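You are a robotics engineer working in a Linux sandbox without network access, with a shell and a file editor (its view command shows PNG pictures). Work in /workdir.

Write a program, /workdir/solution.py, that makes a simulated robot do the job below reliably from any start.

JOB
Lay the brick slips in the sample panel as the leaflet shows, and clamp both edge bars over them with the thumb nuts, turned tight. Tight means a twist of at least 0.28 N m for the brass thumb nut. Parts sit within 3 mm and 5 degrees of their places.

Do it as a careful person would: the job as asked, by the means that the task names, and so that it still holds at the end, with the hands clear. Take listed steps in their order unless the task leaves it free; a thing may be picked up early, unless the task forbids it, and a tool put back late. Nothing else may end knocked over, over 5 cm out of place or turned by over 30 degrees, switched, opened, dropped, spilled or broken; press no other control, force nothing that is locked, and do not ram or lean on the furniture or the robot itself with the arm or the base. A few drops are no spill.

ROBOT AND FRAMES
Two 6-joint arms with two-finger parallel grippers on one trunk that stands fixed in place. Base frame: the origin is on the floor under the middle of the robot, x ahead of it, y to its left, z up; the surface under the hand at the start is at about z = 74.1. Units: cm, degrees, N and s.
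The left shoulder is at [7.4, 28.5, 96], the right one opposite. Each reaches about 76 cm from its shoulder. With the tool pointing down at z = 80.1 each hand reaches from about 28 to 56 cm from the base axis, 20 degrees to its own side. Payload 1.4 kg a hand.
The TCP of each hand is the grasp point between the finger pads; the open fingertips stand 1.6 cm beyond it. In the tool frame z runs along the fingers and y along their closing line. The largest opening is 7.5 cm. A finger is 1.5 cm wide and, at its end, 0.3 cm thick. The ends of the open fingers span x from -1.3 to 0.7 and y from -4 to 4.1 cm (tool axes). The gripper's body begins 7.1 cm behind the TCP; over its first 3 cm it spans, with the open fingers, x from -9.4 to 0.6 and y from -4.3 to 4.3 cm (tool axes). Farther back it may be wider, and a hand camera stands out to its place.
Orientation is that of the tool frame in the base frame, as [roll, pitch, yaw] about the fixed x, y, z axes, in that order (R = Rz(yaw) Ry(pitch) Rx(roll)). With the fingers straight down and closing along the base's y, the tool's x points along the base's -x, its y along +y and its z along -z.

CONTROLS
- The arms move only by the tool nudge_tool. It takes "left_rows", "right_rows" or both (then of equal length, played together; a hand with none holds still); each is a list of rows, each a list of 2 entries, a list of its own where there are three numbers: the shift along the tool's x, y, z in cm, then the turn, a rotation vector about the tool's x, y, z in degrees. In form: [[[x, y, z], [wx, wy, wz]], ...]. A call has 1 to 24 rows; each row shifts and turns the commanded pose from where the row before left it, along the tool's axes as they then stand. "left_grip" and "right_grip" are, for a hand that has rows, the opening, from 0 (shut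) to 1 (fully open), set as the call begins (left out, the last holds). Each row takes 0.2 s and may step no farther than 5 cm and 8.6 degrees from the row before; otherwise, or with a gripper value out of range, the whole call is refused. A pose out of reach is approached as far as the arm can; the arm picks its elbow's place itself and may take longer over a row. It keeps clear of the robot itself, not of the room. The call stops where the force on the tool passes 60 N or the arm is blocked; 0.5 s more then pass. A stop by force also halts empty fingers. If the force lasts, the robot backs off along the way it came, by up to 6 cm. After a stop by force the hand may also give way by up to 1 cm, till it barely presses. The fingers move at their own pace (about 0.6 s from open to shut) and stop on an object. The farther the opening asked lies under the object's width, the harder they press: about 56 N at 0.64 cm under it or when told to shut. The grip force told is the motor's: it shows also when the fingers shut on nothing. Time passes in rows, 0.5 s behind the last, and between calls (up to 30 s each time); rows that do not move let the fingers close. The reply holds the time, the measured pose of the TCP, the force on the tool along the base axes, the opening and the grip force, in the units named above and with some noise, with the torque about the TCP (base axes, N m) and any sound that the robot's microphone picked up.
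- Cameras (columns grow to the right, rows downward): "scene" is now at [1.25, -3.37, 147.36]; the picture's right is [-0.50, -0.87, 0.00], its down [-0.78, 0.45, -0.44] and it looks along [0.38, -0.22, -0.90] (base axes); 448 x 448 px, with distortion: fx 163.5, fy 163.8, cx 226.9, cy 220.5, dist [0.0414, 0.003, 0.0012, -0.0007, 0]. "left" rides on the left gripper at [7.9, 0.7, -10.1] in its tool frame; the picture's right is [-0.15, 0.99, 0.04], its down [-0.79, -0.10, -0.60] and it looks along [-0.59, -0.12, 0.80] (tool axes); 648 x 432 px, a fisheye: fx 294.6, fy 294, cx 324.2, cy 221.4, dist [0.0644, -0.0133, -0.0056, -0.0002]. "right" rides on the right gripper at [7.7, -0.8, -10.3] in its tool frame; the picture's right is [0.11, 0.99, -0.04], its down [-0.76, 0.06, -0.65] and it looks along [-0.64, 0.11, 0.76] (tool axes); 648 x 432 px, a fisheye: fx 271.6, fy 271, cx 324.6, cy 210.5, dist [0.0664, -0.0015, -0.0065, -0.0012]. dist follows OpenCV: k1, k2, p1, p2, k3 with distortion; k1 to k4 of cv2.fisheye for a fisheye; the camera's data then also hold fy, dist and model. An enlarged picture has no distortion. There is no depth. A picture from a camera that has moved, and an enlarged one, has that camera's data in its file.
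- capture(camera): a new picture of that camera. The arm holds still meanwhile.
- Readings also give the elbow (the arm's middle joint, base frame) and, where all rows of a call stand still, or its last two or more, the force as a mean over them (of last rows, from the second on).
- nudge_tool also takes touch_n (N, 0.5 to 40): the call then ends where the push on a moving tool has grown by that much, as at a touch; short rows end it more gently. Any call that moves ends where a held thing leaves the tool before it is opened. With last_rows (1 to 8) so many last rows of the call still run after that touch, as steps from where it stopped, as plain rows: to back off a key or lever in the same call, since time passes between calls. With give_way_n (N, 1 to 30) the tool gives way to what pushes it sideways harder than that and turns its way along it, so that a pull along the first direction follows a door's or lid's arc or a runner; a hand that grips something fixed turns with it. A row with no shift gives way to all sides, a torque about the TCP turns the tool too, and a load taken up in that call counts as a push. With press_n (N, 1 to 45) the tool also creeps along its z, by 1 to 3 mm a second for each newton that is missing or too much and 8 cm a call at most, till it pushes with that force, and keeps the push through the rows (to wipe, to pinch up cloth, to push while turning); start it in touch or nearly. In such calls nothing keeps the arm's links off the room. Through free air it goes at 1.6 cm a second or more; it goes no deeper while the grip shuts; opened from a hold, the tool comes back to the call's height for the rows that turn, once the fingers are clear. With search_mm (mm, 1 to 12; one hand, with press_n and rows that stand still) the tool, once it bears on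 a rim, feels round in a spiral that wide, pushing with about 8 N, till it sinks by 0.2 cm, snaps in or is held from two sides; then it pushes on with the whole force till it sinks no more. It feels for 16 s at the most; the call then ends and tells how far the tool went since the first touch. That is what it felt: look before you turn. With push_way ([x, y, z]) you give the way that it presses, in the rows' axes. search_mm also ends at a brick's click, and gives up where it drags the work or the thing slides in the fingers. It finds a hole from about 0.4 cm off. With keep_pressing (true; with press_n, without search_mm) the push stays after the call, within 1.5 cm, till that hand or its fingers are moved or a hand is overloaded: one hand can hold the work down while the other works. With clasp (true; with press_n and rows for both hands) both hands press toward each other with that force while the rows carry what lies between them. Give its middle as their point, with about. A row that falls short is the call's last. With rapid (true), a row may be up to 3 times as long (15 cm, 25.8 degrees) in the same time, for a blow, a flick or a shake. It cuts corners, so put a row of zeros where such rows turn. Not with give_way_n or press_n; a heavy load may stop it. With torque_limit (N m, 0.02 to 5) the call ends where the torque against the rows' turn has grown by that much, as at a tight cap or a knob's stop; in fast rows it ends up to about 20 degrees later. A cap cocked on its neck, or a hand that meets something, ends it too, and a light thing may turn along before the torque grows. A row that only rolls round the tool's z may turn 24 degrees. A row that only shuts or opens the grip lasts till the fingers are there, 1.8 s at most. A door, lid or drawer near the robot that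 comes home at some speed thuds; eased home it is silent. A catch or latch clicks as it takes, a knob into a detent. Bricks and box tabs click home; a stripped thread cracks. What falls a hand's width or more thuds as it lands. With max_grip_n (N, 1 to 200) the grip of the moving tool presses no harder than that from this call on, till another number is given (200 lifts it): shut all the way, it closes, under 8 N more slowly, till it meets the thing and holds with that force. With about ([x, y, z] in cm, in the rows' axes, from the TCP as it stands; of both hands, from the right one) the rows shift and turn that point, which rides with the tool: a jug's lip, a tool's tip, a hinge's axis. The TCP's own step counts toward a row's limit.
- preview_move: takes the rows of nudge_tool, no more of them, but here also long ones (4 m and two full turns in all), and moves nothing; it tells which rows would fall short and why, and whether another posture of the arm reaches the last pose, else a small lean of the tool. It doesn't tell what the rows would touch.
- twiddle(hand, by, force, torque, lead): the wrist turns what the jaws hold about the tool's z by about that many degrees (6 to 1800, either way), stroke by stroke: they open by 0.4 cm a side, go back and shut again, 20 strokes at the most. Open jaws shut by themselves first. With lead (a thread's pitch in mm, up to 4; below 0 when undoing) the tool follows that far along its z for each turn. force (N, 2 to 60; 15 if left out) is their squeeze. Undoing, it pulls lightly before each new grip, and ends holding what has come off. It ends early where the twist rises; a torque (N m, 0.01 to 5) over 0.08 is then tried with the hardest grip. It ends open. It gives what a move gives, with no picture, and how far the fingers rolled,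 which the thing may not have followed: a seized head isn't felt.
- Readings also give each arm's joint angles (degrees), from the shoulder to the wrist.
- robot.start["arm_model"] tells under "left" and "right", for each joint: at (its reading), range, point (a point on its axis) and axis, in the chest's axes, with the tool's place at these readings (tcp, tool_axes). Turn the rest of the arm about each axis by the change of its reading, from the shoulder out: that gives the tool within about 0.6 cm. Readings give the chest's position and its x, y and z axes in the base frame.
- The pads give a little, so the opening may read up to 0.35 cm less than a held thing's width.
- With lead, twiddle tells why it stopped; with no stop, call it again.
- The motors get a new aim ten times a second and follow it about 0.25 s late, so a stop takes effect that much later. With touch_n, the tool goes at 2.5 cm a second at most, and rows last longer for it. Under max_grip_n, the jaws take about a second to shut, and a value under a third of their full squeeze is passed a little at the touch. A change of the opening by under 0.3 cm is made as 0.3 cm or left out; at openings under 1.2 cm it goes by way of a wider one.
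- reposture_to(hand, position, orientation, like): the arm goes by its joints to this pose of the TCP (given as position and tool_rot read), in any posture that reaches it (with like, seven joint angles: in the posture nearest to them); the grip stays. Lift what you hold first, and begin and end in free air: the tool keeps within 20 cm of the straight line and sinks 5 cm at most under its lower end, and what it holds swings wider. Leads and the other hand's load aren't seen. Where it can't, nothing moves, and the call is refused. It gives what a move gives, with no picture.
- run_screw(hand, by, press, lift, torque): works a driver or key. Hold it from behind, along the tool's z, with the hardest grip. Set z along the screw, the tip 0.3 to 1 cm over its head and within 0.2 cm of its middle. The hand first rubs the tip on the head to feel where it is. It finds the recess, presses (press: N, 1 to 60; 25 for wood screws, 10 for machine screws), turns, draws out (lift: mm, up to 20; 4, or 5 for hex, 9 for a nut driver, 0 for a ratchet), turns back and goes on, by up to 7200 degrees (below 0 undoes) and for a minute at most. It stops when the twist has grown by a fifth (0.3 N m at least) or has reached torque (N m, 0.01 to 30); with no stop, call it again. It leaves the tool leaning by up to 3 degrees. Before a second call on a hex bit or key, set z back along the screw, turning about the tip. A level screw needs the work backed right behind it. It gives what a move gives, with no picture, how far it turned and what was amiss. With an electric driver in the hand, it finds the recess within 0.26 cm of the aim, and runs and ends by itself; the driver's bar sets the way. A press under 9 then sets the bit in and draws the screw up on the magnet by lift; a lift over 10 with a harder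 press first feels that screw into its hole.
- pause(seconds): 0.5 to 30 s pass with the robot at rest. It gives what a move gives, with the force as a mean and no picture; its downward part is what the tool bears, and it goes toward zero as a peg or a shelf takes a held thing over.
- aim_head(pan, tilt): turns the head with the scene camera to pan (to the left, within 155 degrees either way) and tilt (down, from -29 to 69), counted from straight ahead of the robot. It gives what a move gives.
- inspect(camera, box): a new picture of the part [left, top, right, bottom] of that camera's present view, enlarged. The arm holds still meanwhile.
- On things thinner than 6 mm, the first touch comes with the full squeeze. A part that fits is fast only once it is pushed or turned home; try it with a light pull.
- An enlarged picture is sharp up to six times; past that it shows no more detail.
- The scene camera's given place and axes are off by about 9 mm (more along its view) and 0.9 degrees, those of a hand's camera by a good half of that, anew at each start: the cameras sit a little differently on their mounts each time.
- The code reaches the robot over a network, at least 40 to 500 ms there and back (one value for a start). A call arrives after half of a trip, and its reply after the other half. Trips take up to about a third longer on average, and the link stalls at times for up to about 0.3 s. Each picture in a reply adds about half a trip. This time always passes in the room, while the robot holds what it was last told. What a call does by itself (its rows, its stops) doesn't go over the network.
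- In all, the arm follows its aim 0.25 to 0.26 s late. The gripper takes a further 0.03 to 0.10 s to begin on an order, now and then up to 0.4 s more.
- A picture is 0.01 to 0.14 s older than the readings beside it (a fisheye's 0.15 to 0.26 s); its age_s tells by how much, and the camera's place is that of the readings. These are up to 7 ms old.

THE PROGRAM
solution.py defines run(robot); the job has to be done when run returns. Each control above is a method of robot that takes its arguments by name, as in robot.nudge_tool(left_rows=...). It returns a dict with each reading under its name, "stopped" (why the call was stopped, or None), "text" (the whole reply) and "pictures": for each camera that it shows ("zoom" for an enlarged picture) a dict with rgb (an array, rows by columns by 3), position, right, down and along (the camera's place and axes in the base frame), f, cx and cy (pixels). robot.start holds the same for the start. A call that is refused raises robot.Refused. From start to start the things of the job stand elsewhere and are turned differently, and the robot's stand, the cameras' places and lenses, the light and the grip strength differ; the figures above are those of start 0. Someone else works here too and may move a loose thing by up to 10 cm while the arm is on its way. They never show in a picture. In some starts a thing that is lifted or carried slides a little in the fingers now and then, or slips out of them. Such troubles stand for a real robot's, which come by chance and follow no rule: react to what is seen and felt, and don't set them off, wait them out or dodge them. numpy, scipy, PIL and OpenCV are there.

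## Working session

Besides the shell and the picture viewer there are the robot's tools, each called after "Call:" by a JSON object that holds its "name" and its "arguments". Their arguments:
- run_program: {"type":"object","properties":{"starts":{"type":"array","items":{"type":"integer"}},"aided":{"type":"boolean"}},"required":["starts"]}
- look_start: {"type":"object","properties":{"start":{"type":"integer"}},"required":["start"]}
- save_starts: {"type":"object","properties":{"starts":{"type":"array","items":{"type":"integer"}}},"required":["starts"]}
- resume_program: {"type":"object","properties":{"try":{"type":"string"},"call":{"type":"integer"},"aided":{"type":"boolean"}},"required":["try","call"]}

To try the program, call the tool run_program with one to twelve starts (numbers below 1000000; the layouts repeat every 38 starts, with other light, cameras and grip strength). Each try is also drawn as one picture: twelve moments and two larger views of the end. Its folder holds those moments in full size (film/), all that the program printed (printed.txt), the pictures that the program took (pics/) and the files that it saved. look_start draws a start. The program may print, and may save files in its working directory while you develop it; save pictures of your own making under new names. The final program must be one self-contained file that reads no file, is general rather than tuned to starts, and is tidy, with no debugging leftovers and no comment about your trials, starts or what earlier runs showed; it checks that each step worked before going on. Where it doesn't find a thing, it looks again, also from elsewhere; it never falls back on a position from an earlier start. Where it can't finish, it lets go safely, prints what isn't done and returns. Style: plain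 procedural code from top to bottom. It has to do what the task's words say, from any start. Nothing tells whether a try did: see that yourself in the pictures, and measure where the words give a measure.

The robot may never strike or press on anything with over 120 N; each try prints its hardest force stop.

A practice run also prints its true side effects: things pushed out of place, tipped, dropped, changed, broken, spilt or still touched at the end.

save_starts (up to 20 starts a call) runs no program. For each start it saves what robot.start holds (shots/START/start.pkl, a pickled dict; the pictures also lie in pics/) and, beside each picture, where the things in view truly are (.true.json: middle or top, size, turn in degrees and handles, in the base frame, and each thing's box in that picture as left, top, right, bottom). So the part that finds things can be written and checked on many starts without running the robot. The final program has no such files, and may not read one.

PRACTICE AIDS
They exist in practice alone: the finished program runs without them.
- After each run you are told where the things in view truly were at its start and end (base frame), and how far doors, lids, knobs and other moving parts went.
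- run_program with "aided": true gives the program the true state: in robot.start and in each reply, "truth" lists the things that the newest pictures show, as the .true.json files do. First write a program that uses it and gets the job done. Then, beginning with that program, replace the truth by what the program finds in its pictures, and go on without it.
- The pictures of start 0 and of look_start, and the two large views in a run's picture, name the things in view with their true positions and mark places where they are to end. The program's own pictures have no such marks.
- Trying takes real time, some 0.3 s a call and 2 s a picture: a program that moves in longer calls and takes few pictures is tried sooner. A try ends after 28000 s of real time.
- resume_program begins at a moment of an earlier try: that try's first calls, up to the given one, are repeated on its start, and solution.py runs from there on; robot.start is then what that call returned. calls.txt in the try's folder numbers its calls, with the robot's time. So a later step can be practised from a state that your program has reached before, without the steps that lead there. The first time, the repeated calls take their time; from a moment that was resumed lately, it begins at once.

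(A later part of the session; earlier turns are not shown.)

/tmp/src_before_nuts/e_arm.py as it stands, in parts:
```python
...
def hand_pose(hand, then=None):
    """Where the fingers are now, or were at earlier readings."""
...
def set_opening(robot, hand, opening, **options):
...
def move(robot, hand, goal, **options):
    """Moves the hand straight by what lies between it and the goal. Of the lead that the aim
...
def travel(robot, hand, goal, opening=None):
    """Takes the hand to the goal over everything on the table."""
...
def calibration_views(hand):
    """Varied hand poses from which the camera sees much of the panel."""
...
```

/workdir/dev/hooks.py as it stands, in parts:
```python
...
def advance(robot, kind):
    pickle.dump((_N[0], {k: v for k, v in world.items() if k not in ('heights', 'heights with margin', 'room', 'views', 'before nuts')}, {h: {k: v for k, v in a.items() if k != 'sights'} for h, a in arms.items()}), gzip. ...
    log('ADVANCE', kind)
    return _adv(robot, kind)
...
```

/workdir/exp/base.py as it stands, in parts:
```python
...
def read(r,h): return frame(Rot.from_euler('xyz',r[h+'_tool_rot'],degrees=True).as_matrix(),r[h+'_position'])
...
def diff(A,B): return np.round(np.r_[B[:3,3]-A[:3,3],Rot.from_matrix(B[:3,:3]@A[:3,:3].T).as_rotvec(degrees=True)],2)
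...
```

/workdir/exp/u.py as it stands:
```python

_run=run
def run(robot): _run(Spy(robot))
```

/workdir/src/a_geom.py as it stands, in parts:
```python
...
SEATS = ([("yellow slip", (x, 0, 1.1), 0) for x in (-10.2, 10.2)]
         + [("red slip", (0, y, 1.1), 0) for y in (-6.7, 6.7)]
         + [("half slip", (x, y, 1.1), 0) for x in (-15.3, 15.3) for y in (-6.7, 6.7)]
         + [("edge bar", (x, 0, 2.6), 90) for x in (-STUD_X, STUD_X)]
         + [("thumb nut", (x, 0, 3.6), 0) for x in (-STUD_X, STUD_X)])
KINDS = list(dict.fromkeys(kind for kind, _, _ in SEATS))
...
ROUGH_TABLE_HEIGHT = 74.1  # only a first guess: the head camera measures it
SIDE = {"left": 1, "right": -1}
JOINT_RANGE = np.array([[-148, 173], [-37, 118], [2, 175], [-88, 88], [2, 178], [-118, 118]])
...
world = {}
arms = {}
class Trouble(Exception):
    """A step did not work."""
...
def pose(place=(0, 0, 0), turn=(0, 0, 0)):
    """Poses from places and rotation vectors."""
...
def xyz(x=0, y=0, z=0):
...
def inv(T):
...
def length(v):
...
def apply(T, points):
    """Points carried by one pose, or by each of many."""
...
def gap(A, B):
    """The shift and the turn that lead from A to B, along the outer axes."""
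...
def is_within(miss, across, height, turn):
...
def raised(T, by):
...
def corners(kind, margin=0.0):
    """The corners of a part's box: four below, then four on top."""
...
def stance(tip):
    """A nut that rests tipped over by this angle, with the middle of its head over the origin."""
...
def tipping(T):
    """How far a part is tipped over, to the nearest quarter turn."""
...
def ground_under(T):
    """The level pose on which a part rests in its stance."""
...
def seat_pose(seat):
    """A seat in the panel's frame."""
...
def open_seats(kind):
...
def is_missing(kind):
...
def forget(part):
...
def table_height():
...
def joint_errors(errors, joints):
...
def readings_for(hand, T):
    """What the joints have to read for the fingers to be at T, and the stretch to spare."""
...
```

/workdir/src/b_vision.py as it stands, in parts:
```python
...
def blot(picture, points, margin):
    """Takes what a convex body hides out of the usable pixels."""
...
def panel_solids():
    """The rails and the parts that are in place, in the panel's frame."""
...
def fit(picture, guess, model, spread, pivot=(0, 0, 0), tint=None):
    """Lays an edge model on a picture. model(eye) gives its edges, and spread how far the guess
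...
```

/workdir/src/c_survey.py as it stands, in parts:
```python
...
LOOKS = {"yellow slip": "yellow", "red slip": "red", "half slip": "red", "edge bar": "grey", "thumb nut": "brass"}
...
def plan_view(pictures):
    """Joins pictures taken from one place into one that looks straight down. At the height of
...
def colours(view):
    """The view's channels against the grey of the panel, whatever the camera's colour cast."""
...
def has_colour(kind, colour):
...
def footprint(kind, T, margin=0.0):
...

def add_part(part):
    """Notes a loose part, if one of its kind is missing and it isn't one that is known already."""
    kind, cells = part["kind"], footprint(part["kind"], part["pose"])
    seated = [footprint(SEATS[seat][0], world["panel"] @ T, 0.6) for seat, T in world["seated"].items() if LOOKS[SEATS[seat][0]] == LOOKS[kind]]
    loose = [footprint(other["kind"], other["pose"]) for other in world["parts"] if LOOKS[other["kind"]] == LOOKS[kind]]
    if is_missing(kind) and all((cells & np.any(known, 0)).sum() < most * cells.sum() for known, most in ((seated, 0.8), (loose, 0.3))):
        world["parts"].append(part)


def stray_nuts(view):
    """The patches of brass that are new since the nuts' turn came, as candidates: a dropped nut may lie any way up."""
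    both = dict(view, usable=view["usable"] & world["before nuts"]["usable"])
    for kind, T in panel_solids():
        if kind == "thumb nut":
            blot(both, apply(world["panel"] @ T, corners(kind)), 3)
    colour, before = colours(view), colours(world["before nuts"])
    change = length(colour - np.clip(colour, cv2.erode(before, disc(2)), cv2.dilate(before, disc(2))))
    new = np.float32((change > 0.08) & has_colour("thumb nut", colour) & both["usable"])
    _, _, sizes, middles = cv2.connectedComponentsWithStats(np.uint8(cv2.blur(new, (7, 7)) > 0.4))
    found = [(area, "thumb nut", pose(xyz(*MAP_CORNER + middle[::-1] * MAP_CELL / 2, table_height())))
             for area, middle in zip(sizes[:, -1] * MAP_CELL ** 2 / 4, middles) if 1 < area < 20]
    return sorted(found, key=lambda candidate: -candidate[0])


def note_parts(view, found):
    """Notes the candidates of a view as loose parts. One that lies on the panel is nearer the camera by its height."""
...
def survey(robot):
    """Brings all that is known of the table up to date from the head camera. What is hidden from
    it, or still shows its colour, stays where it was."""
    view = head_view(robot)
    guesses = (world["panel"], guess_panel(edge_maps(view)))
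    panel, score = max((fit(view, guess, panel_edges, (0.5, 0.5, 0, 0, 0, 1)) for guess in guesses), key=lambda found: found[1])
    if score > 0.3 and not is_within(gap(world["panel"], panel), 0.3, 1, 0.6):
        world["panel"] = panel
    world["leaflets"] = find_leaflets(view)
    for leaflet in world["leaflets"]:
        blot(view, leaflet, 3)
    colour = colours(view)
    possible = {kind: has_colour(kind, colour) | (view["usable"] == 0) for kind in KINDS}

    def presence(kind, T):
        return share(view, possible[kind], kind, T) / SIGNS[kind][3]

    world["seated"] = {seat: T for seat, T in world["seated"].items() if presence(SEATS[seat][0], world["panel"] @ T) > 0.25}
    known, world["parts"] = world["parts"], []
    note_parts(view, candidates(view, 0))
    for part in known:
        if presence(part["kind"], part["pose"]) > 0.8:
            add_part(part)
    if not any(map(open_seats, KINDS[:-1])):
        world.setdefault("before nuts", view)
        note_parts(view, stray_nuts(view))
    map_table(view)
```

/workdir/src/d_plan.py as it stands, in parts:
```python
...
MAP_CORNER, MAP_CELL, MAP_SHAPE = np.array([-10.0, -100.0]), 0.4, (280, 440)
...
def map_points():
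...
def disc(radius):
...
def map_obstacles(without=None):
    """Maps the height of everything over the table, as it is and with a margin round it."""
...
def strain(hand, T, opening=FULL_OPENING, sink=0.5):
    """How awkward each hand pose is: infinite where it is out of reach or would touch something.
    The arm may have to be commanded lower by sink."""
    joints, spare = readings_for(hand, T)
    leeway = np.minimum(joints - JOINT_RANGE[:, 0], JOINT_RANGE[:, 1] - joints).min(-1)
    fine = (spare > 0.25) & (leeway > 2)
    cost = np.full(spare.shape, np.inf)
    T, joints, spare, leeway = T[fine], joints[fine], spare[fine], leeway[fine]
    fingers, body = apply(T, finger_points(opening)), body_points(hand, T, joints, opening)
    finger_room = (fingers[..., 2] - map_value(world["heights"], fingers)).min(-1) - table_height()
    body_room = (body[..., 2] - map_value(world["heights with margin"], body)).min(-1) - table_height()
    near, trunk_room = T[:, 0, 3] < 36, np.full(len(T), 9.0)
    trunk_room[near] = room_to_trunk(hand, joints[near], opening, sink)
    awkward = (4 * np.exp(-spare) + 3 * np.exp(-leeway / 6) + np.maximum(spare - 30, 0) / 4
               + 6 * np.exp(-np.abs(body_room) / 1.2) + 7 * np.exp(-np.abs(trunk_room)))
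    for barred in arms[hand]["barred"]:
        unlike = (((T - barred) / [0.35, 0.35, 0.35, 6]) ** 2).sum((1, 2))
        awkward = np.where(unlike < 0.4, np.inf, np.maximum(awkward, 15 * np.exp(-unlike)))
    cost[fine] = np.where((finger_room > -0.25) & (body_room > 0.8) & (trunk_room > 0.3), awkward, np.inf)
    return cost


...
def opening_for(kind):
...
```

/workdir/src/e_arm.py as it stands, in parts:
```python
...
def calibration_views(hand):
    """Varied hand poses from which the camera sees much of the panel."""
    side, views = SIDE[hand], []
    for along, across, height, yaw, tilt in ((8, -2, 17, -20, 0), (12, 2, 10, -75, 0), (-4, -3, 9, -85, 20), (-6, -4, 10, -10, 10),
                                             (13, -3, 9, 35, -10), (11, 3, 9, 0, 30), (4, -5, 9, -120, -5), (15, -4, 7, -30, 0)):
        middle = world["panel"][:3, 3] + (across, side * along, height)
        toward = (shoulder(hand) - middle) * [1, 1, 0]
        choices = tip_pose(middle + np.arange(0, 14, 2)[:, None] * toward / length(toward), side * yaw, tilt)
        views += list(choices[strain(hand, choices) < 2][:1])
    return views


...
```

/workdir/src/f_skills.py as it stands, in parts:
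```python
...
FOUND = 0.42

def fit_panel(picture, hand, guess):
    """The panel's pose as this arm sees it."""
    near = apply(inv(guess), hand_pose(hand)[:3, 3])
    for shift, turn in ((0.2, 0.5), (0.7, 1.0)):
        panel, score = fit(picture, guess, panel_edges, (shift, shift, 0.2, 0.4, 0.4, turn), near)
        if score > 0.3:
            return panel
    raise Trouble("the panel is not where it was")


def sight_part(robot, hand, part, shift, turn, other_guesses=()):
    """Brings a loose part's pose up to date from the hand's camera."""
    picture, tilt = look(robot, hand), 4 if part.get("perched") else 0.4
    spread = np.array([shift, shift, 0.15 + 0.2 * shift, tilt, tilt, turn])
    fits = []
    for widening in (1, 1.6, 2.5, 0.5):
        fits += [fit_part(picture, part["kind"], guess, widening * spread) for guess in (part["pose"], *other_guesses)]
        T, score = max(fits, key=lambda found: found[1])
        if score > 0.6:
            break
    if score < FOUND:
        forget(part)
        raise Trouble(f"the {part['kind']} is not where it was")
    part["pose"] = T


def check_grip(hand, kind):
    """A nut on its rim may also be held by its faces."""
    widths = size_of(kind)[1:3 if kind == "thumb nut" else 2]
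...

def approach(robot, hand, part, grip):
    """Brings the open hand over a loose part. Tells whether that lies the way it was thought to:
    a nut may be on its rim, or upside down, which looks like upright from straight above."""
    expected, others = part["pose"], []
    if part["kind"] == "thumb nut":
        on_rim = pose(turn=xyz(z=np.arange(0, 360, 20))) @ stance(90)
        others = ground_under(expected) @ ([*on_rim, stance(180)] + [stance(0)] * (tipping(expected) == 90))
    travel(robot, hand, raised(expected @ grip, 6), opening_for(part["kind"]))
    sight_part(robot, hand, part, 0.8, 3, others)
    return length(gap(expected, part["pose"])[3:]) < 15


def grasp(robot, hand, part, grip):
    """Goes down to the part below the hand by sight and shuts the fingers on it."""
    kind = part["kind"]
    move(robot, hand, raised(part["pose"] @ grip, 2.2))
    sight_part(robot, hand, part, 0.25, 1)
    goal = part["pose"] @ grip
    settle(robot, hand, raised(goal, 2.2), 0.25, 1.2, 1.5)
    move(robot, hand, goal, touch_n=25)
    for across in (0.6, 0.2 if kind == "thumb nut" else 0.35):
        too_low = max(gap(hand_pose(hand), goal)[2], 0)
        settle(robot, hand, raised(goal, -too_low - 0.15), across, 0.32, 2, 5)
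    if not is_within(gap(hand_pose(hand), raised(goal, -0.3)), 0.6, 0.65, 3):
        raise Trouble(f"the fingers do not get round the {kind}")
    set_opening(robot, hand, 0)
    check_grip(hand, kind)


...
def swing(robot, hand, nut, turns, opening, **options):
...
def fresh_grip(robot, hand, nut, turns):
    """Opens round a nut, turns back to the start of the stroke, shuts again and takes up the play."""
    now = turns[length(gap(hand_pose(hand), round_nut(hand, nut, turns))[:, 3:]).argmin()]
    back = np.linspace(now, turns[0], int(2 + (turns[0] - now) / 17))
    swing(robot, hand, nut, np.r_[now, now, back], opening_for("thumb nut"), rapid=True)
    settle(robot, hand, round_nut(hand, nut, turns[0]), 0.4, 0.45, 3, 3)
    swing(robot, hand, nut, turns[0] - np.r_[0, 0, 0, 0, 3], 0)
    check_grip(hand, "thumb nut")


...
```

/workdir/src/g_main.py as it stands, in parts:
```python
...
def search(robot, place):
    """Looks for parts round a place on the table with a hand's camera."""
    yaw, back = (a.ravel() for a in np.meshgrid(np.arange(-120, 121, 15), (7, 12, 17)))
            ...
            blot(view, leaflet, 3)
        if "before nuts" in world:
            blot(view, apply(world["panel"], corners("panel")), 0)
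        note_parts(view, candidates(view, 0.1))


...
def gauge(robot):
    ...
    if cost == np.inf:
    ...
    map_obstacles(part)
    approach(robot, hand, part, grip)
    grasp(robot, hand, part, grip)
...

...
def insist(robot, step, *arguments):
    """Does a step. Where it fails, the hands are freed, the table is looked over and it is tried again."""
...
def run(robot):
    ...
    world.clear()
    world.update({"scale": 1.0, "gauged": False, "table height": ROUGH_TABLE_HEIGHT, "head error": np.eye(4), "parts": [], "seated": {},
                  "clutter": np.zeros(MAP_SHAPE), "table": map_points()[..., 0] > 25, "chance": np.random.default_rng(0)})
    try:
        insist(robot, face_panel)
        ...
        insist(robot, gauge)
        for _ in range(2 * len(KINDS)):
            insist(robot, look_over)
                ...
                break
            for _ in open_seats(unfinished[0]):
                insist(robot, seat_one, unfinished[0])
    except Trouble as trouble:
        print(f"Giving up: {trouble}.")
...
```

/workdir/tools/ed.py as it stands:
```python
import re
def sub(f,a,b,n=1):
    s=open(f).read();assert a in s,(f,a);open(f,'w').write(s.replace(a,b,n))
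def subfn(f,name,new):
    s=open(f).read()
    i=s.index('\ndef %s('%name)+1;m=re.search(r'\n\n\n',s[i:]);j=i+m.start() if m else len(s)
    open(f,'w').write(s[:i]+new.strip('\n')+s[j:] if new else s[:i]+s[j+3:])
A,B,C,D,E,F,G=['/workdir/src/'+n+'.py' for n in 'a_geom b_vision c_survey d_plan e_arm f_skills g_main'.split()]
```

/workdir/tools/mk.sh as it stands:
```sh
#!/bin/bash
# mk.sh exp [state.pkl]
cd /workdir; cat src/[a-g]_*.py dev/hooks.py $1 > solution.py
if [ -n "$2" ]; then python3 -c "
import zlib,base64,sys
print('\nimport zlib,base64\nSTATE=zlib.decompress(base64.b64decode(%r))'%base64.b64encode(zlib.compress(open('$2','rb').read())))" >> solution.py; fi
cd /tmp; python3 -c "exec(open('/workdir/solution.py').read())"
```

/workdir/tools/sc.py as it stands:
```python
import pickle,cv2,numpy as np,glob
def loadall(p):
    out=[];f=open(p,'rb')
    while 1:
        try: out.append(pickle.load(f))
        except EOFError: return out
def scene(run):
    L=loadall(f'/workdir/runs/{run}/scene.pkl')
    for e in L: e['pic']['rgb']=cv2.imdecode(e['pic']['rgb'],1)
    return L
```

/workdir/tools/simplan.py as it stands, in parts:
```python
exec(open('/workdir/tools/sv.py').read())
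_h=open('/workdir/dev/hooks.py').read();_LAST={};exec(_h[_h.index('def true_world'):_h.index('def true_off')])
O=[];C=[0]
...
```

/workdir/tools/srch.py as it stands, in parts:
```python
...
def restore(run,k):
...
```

```bash
cd /workdir && cat > tools/jumps.py <<'EOF'
import sys,glob,re,numpy as np
np.set_printoptions(precision=2,suppress=True,linewidth=200)
for pat in sys.argv[1:]:
  for f in sorted(glob.glob(f'runs/{pat}*/out.txt')):
    seq=[];prev_open=False
    for l in open(f):
        if 'STARTED' in l: seq=[]
        m=re.search(r'swing (\w+) \d+ (-?\d+) \[(.*?)\] Tz (\S+) (\S+)',l)
        if m:
            op=float(m[5])
            if prev_open and op<3.2: seq.append(np.array(m[3].split(),float)[:2])
            prev_open=op>3.2
        if 'SCREWED' in l:
            s=np.array(seq);d=np.linalg.norm(np.diff(s,axis=0),axis=1)
            print(f.split('/')[1],len(s),'first',s[0],'last',s[-1],'max jump %.2f'%d.max())
EOF
python3 tools/jumps.py 048 049; python3 - <<'EOF'
import re
for l in open('/workdir/runs/049_start22/calls.txt').read().split('\n')[530:545]: print(l)
EOF
```

```text
048_start0 14 first [ 0.01 -0.07] last [-0.01  0.01] max jump 0.20
048_start0 14 first [ 0.06 -0.21] last [-0.01  0.03] max jump 0.23
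048_start1 13 first [-0.16 -0.3 ] last [-0.13 -0.09] max jump 0.17
048_start1 13 first [-0.03  0.01] last [-0.05 -0.05] max jump 0.12
048_start10 16 first [-0.1 -0. ] last [-0.28  0.  ] max jump 0.25
048_start10 16 first [-0.12  0.05] last [-0.02  0.12] max jump 0.16
048_start11 12 first [-0.04 -0.01] last [-0.05  0.12] max jump 0.18
048_start11 12 first [-0.03 -0.21] last [-0.02  0.01] max jump 0.18
048_start17 14 first [-0.03  0.01] last [-0.08 -0.07] max jump 0.16
048_start17 14 first [-0.13 -0.14] last [-0.23 -0.16] max jump 0.13
048_start3 14 first [-0.09 -0.27] last [-0.09 -0.14] max jump 0.27
048_start3 13 first [-0.08 -0.07] last [-0.    0.04] max jump 0.18
048_start4 14 first [-0.28 -0.14] last [-0.07 -0.05] max jump 0.23
048_start4 14 first [ 0.06 -0.12] last [ 0.06 -0.15] max jump 0.20
048_start5 12 first [-0.05 -0.04] last [0.06 0.09] max jump 0.15
048_start5 12 first [-0.04 -0.  ] last [-0.01 -0.03] max jump 0.16
049_start14 13 first [-0.1  0. ] last [-0.1   0.01] max jump 0.13
049_start14 14 first [-0.02  0.08] last [-0.13  0.06] max jump 0.16
049_start15 13 first [-0.07  0.  ] last [-0.11  0.07] max jump 0.40
049_start15 13 first [-0.01  0.3 ] last [-0.09  0.07] max jump 0.34
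049_start18 15 first [0.07 0.04] last [-0.01 -0.07] max jump 0.43
049_start18 15 first [-0.14  0.01] last [-0.07  0.11] max jump 0.12
049_start19 13 first [-0.08 -0.05] last [-0.2   0.18] max jump 0.14
049_start20 16 first [-0.04  0.11] last [-0.15 -0.1 ] max jump 0.13
049_start20 16 first [0.09 0.04] last [0.   0.02] max jump 0.13
049_start21 13 first [ 0.02 -0.  ] last [ 0.01 -0.04] max jump 0.17
049_start21 14 first [-0.16 -0.17] last [-0.05  0.08] max jump 0.16
049_start22 16 first [-0.14 -0.18] last [-1.3   0.55] max jump 1.10
049_start22 15 first [-0.03 -0.09] last [-0.07  0.12] max jump 0.17
049_start23 13 first [-0.17 -0.3 ] last [-0.01  0.  ] max jump 0.27
049_start23 13 first [ 0.27 -0.2 ] last [-0.35  0.12] max jump 0.49
049_start24 13 first [-0.04 -0.05] last [-0.1  -0.04] max jump 0.17
049_start24 13 first [ 0.07 -0.2 ] last [-0.06 -0.02] max jump 0.09
531 823.4 s nudge_tool
532 825.2 s nudge_tool
533 828.2 s nudge_tool
534 831.4 s nudge_tool
535 833.2 s nudge_tool
536 836.2 s nudge_tool
537 839.8 s nudge_tool
538 841.6 s nudge_tool
539 844.7 s nudge_tool
540 847.9 s nudge_tool
541 848.9 s nudge_tool
542 849.9 s nudge_tool
543 850.8 s nudge_tool
544 852.4 s nudge_tool
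545 855.4 s nudge_tool
```

```bash
cd /workdir && cp -r src /tmp/src_049 && cat > /tmp/e1.py <<'EOF'
exec(open('/workdir/tools/ed.py').read())
subfn(F,'fit_panel','''
def fit_panel(picture, hand, guess):
    """The panel's pose as this arm sees it. Glare may hide most of its edges: then it is enough
    that a wider search ends at the same pose."""
    near = apply(inv(guess), hand_pose(hand)[:3, 3])
    first, score = fit(picture, guess, panel_edges, (0.2, 0.2, 0.2, 0.4, 0.4, 0.5), near)
    if score > 0.3:
        return first
    panel, score = fit(picture, guess, panel_edges, (0.7, 0.7, 0.2, 0.4, 0.4, 1), near)
    if score < (0.2 if is_within(gap(first, panel), 0.1, 0.1, 0.3) else 0.33):
        raise Trouble("the panel is not where it was")
    return panel
''')
subfn(F,'approach','''
def approach(robot, hand, part, grip):
    """Brings the open hand just over a loose part, by sight. Tells whether the grip still suits:
    the part may lie out of reach after all, and a nut on its rim, or upside down, which looks
    like upright from straight above."""
    expected, stances = part["pose"], []
    if part["kind"] == "thumb nut":
        on_rim = pose(turn=xyz(z=np.arange(0, 360, 20))) @ stance(90)
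        stances = ground_under(expected) @ ([*on_rim, stance(180)] + [stance(0)] * (tipping(expected) == 90))

    def suits():
        return length(gap(expected, part["pose"])[3:]) < 15 and readings_for(hand, part["pose"] @ grip)[1] > 0.2

    travel(robot, hand, raised(expected @ grip, 6), opening_for(part["kind"]))
    sight_part(robot, hand, part, 0.8, 3, stances)
    if suits():
        move(robot, hand, raised(part["pose"] @ grip, 2.2))
        sight_part(robot, hand, part, 0.25, 1)
    return suits()
''')
sub(F,'''    """Goes down to the part below the hand by sight and shuts the fingers on it."""
    kind = part["kind"]
    move(robot, hand, raised(part["pose"] @ grip, 2.2))
    sight_part(robot, hand, part, 0.25, 1)
    goal = part["pose"] @ grip
''','''    """Goes down round the part below the hand and shuts the fingers on it."""
    kind, goal = part["kind"], part["pose"] @ grip
''')
EOF
python3 /tmp/e1.py; cat tools/sv.py | head -40
```

```text
import sys,glob,pickle,time
sys.path.insert(0,'/workdir/tools')
from sc import *; from mont import mont; from truth import truth
for f in sorted(glob.glob('/workdir/src/[a-g]_*.py')): exec(compile(open(f).read(),f,'exec'))
heading=lambda T: np.degrees(np.arctan2(T[..., 1, 0], T[..., 0, 0]))
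np.set_printoptions(suppress=True,precision=2,linewidth=170)
NAMES = {'yellow brick slip': 'yellow slip', 'red brick slip': 'red slip', 'brown half slip': 'half slip', 'edge bar': 'edge bar', 'brass thumb nut': 'thumb nut'}
def tpose(t): return pose(t['centre'][:2] + [t['foot_top_z'][0]], (0, 0, t['yaw'] + (90 if t['name'] == 'edge bar' else 0)))
RUNS={}
for r in sorted(glob.glob('/workdir/runs/*/scene.pkl')):
    r=r.split('/')[-2]
    if 33<=int(r[:3])<=35: RUNS[int(r.split('start')[1])]=r
def case(s,k=0):
    L=scene(RUNS[s] if isinstance(s,int) else s)
    tr={}
    for e in L[k:k+(4 if k==0 else 3)]:
        for t in e['truth'] or []:
            if 'centre' in t: tr[(t['name'],tuple(t['centre']))]=t
    return [e['pic'] for e in L[k:k+3]],list(tr.values())
def fresh():
    world.clear();world.update({"scale": 1.0, "table height": 74.1, "parts": [], "seated": {}, "slack": set(), "clutter": np.zeros(MAP_SHAPE),"table": map_points()[...,0]>25});map_obstacles()
def setup(s,k=0):
    global head_view
    import os
    fresh();pics,tr=case(s);world['head error']=np.eye(4)
    head_view=lambda r: plan_view([dict(q,camera=world['head error']@q['camera']) for q in map(prepared,pics)])
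    pan=[t for t in tr if t['name']=='sample panel'][0]
    fn=f'/tmp/pan_{s}.pkl'
    if os.path.exists(fn): world.update(pickle.load(open(fn,'rb')))
    else: find_panel(None);pickle.dump(world,open(fn,'wb'))
    v=head_view(None);world['table tint']=table_colour(v)-top_colour(v,'panel',world['panel'])
    if not os.environ.get('ROUGH'): set_scale(pan['size'][0]/45.2)
    P=tpose(pan);map_obstacles()
    if P[:3,0]@world['panel'][:3,0]<0: P=P@pose(turn=(0,0,180))
    if k: pics,tr=case(s,k)
    r=world['scale']/(pan['size'][0]/45.2);out=[]
    for t in tr:
        if t['name'] in NAMES:
            T=inv(P)@tpose(t);T[:3,3]*=r;out.append((NAMES[t['name']],world['panel']@T))
    return out
```

```bash
cd /workdir && cat > /tmp/e2.py <<'EOF'
exec(open('/workdir/tools/ed.py').read())
sub(D,'''    leeway = np.minimum(joints - JOINT_RANGE[:, 0], JOINT_RANGE[:, 1] - joints).min(-1)
''','''    read_and_true = np.array([joints, joints + joint_errors(arms[hand]["errors"], joints)])
    leeway = np.minimum(read_and_true - JOINT_RANGE[:, 0], JOINT_RANGE[:, 1] - read_and_true).min((0, -1))
''')
subfn(C,'add_part','''
def overlap(part, others, margin=0.0):
    """The share of a part's footprint that lies on others of its colour, given as (kind, pose)."""
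    cells = footprint(part["kind"], part["pose"])
    alike = [footprint(kind, T, margin) for kind, T in others if LOOKS[kind] == LOOKS[part["kind"]]]
    return (cells & np.any(alike, 0)).sum() / max(cells.sum(), 1)


def is_seated(part):
    return overlap(part, [(SEATS[seat][0], world["panel"] @ T) for seat, T in world["seated"].items()], 0.6) > 0.8


def add_part(part):
    """Notes a loose part, if one of its kind is missing and it isn't one that is known already."""
    loose = [(other["kind"], other["pose"]) for other in world["parts"]]
    if is_missing(part["kind"]) and not is_seated(part) and overlap(part, loose) < 0.3:
        world["parts"].append(part)
''')
sub(F,'''    if score < FOUND:
        forget(part)
        raise Trouble(f"the {part['kind']} is not where it was")
    part["pose"] = T
''','''    part["pose"] = T
    if score < FOUND or is_seated(part):
        forget(part)
        raise Trouble(f"the {part['kind']} is not where it was")
''')
EOF
python3 /tmp/e2.py; cat > /tmp/q.py <<'EOF'
exec(open('/workdir/tools/srch.py').read())
for r in sorted(glob.glob('/workdir/runs/04[89]*')):
    r=r.split('/')[-1];restore(r,0)
    out=[]
    for h in SIDE:
        arms[h]['errors']=arms[h]['errors']*0
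        out.append([int(readings_for(h,v)[0][3]) for v in calibration_views(h)])
    print(r,world['panel'][:2,3],*out)
EOF
python3 /tmp/q.py
```

```text
048_start0 [ 38.   -32.26] [70, 63, 73] [66, 52, 44, 37, 64, 14, 45]
048_start1 [ 43.13 -16.42] [82, 77, 62, 71, 77, 43, 77, 71] [71, 58, 41, 46, 64, 14, 46, 47]
048_start10 [ 38.83 -21.84] [82, 75, 55, 77, 52, 75, 76] [68, 54, 40, 42, 61, 13, 44, 45]
048_start11 [ 48.05 -13.99] [78, 74, 56, 70, 78, 42, 76, 69] [76, 63, 44, 51, 68, 15, 48, 51]
048_start17 [ 38.44 -12.94] [83, 78, 55, 75, 63, 33, 73, 57] [68, 53, 36, 45, 57, 12, 46, 43]
048_start3 [ 38.37 -15.5 ] [82, 77, 55, 67, 65, 37, 73, 60] [67, 52, 36, 43, 57, 11, 44, 43]
048_start4 [ 36.5  -32.77] [71, 58, 68] [61, 47, 39, 32, 59, 10, 40]
048_start5 [ 37.69 -19.42] [83, 79, 58, 72, 68, 43, 78, 66] [66, 51, 36, 41, 58, 11, 43, 42]
049_start14 [ 42.03 -10.11] [79, 73, 64, 71, 66, 32, 77, 59] [72, 58, 40, 50, 61, 15, 49, 47]
049_start15 [ 44.1 -21.4] [77, 55, 75, 58, 73, 71] [71, 58, 43, 44, 66, 14, 44, 48]
049_start18 [ 40.48 -18.77] [83, 78, 56, 75, 46, 75, 71] [69, 55, 40, 44, 62, 14, 45, 46]
049_start19 [ 42.35 -21.62] [73, 59, 77, 54, 77, 74] [69, 55, 40, 42, 63, 12, 43, 46]
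049_start20 [ 37.47 -19.16] [80, 79, 59, 72, 69, 44, 78, 66] [67, 53, 38, 42, 59, 13, 45, 44]
049_start21 [42.57 -6.25] [81, 75, 56, 70, 66, 29, 70, 57] [76, 62, 43, 56, 63, 19, 54, 50]
049_start22 [ 47.81 -13.26] [81, 71, 61, 67, 76, 40, 73, 74] [76, 63, 44, 51, 68, 15, 48, 51]
049_start23 [ 38.57 -18.46] [82, 74, 60, 73, 71, 45, 79, 68] [70, 55, 40, 45, 61, 15, 47, 46]
049_start24 [ 38.91 -28.37] [73, 61, 74] [70, 56, 45, 42, 66, 17, 44, 48]
```

```bash
cd /workdir && cat > /tmp/e3.py <<'EOF'
exec(open('/workdir/tools/ed.py').read())
sub(E,"((8, -2, 17, -20, 0), (12, 2, 10, -75, 0),","((8, -2, 17, -20, 10), (12, 2, 10, -75, 4),")
sub(E,"(13, -3, 9, 35, -10), (11, 3, 9, 0, 30), (4, -5, 9, -120, -5)","(13, -3, 9, 35, -6), (11, 3, 9, 0, 30), (4, -5, 9, -120, 3)")
EOF
python3 /tmp/e3.py; python3 /tmp/q.py
```

```text
048_start0 [ 38.   -32.26] [71, 63, 73] [57, 53, 44, 37, 59, 14, 45]
048_start1 [ 43.13 -16.42] [74, 76, 62, 71, 74, 43, 76, 71] [58, 56, 41, 46, 59, 14, 49, 47]
048_start10 [ 38.83 -21.84] [75, 73, 55, 76, 52, 72, 76] [57, 53, 40, 42, 57, 13, 48, 45]
048_start11 [ 48.05 -13.99] [75, 73, 56, 70, 74, 42, 69, 69] [60, 61, 44, 51, 63, 15, 51, 51]
048_start17 [ 38.44 -12.94] [75, 70, 55, 75, 61, 33, 71, 57] [56, 51, 36, 45, 53, 12, 47, 43]
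048_start3 [ 38.37 -15.5 ] [74, 75, 55, 67, 63, 37, 71, 60] [55, 51, 36, 43, 53, 11, 46, 43]
048_start4 [ 36.5  -32.77] [72, 72, 58, 68] [52, 48, 39, 32, 54, 10, 40]
048_start5 [ 37.69 -19.42] [77, 70, 58, 72, 67, 43, 75, 66] [55, 50, 36, 41, 53, 11, 45, 42]
049_start14 [ 42.03 -10.11] [75, 72, 64, 71, 64, 32, 70, 59] [58, 55, 40, 50, 57, 15, 49, 47]
049_start15 [ 44.1 -21.4] [75, 76, 55, 73, 58, 71, 71] [58, 57, 43, 44, 61, 14, 48, 48]
049_start18 [ 40.48 -18.77] [76, 76, 56, 73, 46, 72, 71] [58, 54, 40, 44, 58, 14, 48, 46]
049_start19 [ 42.35 -21.62] [78, 71, 59, 75, 54, 75, 74] [56, 54, 40, 42, 58, 12, 47, 46]
049_start20 [ 37.47 -19.16] [78, 70, 59, 72, 68, 44, 75, 66] [57, 52, 38, 42, 55, 13, 47, 44]
049_start21 [42.57 -6.25] [72, 69, 56, 70, 64, 29, 65, 57] [62, 59, 43, 56, 59, 19, 54, 50]
049_start22 [ 47.81 -13.26] [72, 71, 61, 67, 72, 40, 74, 74] [59, 60, 44, 51, 63, 15, 51, 51]
049_start23 [ 38.57 -18.46] [80, 73, 60, 73, 70, 45, 77, 68] [59, 54, 40, 45, 57, 15, 49, 46]
049_start24 [ 38.91 -28.37] [72, 73, 61, 74] [60, 56, 45, 42, 61, 17, 48]
```

```bash
cd /workdir && cat > /tmp/e4.py <<'EOF'
exec(open('/workdir/tools/ed.py').read())
subfn(C,'stray_nuts','''
def covered(view, bodies, margin):
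    """The pixels of a view that bodies, given as (kind, pose), cover."""
    rest = dict(view, usable=np.ones_like(view["usable"]))
    for kind, T in bodies:
        blot(rest, apply(T, corners(kind)), margin)
    return rest["usable"] == 0


def note_backdrop(view):
    """Keeps the colours of the table without the loose parts, and of the panel as it is now."""
    backdrop, panel = world.setdefault("backdrop", colours(view)), covered(view, [("panel", world["panel"])], 15)
    backdrop[panel] = colours(view)[panel]
    backdrop[covered(view, [(part["kind"], part["pose"]) for part in world["parts"]], 4)] = world["table tint"]


def stray_nuts(view):
    """The patches of brass that are not in the backdrop, as candidates: a nut may have tipped or dropped."""
    colour, backdrop = colours(view), world["backdrop"]
    change = length(colour - np.clip(colour, cv2.erode(backdrop, disc(2)), cv2.dilate(backdrop, disc(2))))
    seated = covered(view, [(kind, world["panel"] @ T) for kind, T in panel_solids() if kind == "thumb nut"], 3)
    new = np.float32((change > 0.08) & has_colour("thumb nut", colour) & ~seated & view["usable"])
    _, _, sizes, middles = cv2.connectedComponentsWithStats(np.uint8(cv2.blur(new, (7, 7)) > 0.4))
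    found = [(min(area / 5, 5 / area), "thumb nut", pose(xyz(*MAP_CORNER + middle[::-1] * MAP_CELL / 2, table_height())))
             for area, middle in zip(sizes[:, -1] * MAP_CELL ** 2 / 4, middles) if 1 < area < 20]
    return sorted(found, key=lambda candidate: -candidate[0])
''')
sub(C,'''    if not any(map(open_seats, KINDS[:-1])):
        world.setdefault("before nuts", view)
        note_parts(view, stray_nuts(view))
''','''    if world["gauged"] and not world["nuts' turn"]:
        note_backdrop(view)
        world["nuts' turn"] = not any(map(open_seats, KINDS[:-1]))
    if world["nuts' turn"]:
        note_parts(view, stray_nuts(view))
''')
sub(G,'''        if "before nuts" in world:
            blot(view, apply(world["panel"], corners("panel")), 0)
''','''        if world["nuts' turn"]:
            blot(view, np.vstack([apply(world["panel"] @ T, corners(kind, 0.5)) for kind, T in panel_solids()]), 0)
''')
sub(G,'''    world.update({"scale": 1.0, "gauged": False, "table height": ROUGH_TABLE_HEIGHT, "head error": np.eye(4), "parts": [], "seated": {},
                  "clutter": np.zeros(MAP_SHAPE), "table": map_points()[..., 0] > 25, "chance": np.random.default_rng(0)})
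''','''    world.update({"scale": 1.0, "table height": ROUGH_TABLE_HEIGHT, "head error": np.eye(4), "parts": [], "seated": {},
                  "gauged": False, "nuts' turn": False, "clutter": np.zeros(MAP_SHAPE), "table": map_points()[..., 0] > 25,
                  "chance": np.random.default_rng(0)})
''')
sub(G,'''        for _ in range(2 * len(KINDS)):''','''        for _ in range(2 * len(SEATS)):''')
sub(G,'''            for _ in open_seats(unfinished[0]):
                insist(robot, seat_one, unfinished[0])
''','''            insist(robot, seat_one, unfinished[0])
''')
sub(F,'''    back = np.linspace(now, turns[0], int(2 + (turns[0] - now) / 17))
    swing(robot, hand, nut, np.r_[now, now, back], opening_for("thumb nut"), rapid=True)
''','''    easing = np.sin(np.linspace(0, np.pi / 2, int(3 + (turns[0] - now) / 14))) ** 2
    set_opening(robot, hand, opening_for("thumb nut"))
    swing(robot, hand, nut, now + (turns[0] - now) * easing, opening_for("thumb nut"), rapid=True)
''')
sub('/workdir/dev/hooks.py',"'before nuts'","'backdrop'")
EOF
python3 /tmp/e4.py; cat tools/sc.py; ls runs | sed -n '/^04[0-7]/p' | tr '\n' ' '
```

```text
import pickle,cv2,numpy as np,glob
def loadall(p):
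    out=[];f=open(p,'rb')
    while 1:
        try: out.append(pickle.load(f))
        except EOFError: return out
def scene(run):
    L=loadall(f'/workdir/runs/{run}/scene.pkl')
    for e in L: e['pic']['rgb']=cv2.imdecode(e['pic']['rgb'],1)
    return L
040_start6 041_start0 041_start1 041_start3 041_start32 041_start4 041_start5 041_start6 041_start9 042_start10 042_start11 042_start32 042_start6 042_start8 042_start9 043_start6 044_start10 045_start10 046_start10 047_start10 
```

```bash
cd /workdir && cat > tools/replay.py <<'EOF'
exec(open('/workdir/tools/srch.py').read())
import re
for r in sys.argv[1:]:
    L=scene(r);restore(r,0);world.update({"nuts' turn":False,'parts':[]})
    S=[(int(m[1]),eval(m[2])) for l in open(f'/workdir/runs/{r}/out.txt') if (m:=re.match(r'\[(\d+) t\d+\] SURVEY (\[.*?\])',l))]
    g=[int(l[1:].split()[0]) for l in open(f'/workdir/runs/{r}/out.txt') if 'GAUGED' in l][0]
    for n,seats in S:
        if n<g: continue
        pics=[e['pic'] for e in L if n-4<e['n']<=n]
        head_view=lambda rb: plan_view([dict(q,camera=world['head error']@q['camera']) for q in map(prepared,pics)])
        world['seated']={s:seat_pose(s) for s in seats};map_obstacles();survey(None)
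        if world["nuts' turn"]:
            v=head_view(None)
            for lf in world['leaflets']: blot(v,lf,3)
            print(r,n,len(seats),[p['pose'][:2,3] for p in world['parts']],'stray',[(round(a,2),T[:2,3]) for a,_,T in stray_nuts(v)])
EOF
python3 tools/replay.py 049_start19 049_start22 049_start21 049_start20 2>&1 | sed 's/array//g; s/np.float64//g' | cut -c1-250
```

```text
049_start19 522 10 [([ 63.35, -19.  ]), ([ 60.66, -24.84])] stray [((0.82), ([ 60.38, -24.71])), ((0.82), ([ 63.  , -18.89]))]
049_start19 539 10 [([ 63.35, -19.  ]), ([ 60.66, -24.84])] stray [((0.82), ([ 63.  , -18.89])), ((0.68), ([ 60.44, -25.16]))]
049_start19 677 11 [([ 60.66, -24.84])] stray [((0.7), ([ 60.45, -25.14]))]
049_start19 721 11 [([ 60.66, -24.84])] stray [((0.7), ([ 60.45, -25.14]))]
049_start19 776 11 [([ 60.66, -24.84])] stray [((0.88), ([22.28, 42.79])), ((0.7), ([ 60.4 , -25.08])), ((0.36), ([20.6, 18.8])), ((0.27), ([19.83,  8.2 ]))]
049_start19 799 11 [([ 60.66, -24.84])] stray [((0.83), ([22.3 , 42.91])), ((0.67), ([ 60.43, -25.15])), ((0.42), ([20.62, 18.97])), ((0.27), ([19.79,  7.92]))]
049_start19 803 11 [([ 60.66, -24.84])] stray [((0.92), ([22.28, 42.8 ])), ((0.87), ([20.48, 16.85])), ((0.67), ([ 60.42, -25.13])), ((0.31), ([19.72,  6.84]))]
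049_start22 498 10 [([60.85, 23.82]), ([ 68.33, -43.15])] stray [((0.68), ([60.71, 23.76])), ((0.63), ([ 68.14, -42.98]))]
049_start22 652 11 [([ 49.97, -41.96])] stray [((0.89), ([37.55,  7.2 ])), ((0.68), ([ 49.83, -41.77])), ((0.67), ([ 39.83, -35.62])), ((0.47), ([ 46.41, -11.28])), ((0.47), ([45.89,  3.69]))]
049_start22 749 12 [] stray [((0.9), ([37.6 ,  7.51])), ((0.77), ([ 39.9, -35.6])), ((0.54), ([ 46.44, -11.2 ])), ((0.5), ([45.89,  3.78]))]
049_start21 476 10 [([56.15,  7.21]), ([ 32.46, -31.25])] stray [((0.8), ([ 32.09, -30.67])), ((0.79), ([55.75,  7.17]))]
049_start21 583 11 [([56.15,  7.22])] stray [((0.79), ([55.75,  7.17]))]
049_start21 722 12 [] stray []
049_start20 513 10 [([ 53.27, -13.82]), ([53.45, -8.31])] stray [((0.94), ([ 52.96, -13.72])), ((0.88), ([53.15, -8.23]))]
049_start20 683 12 [] stray []
```

```bash
cd /workdir && grep -n "nuts' turn\|before nuts" src/*.py | cut -c1-140 && tools/mk.sh exp/u.py && echo built
```

```text
src/c_survey.py:258:    if world["gauged"] and not world["nuts' turn"]:
src/c_survey.py:260:        world["nuts' turn"] = not any(map(open_seats, KINDS[:-1]))
src/c_survey.py:261:    if world["nuts' turn"]:
src/g_main.py:31:        if world["nuts' turn"]:
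src/g_main.py:202:                  "gauged": False, "nuts' turn": False, "clutter": np.zeros(MAP_SHAPE), "table": map_points()[..., 0] > 25
built
```

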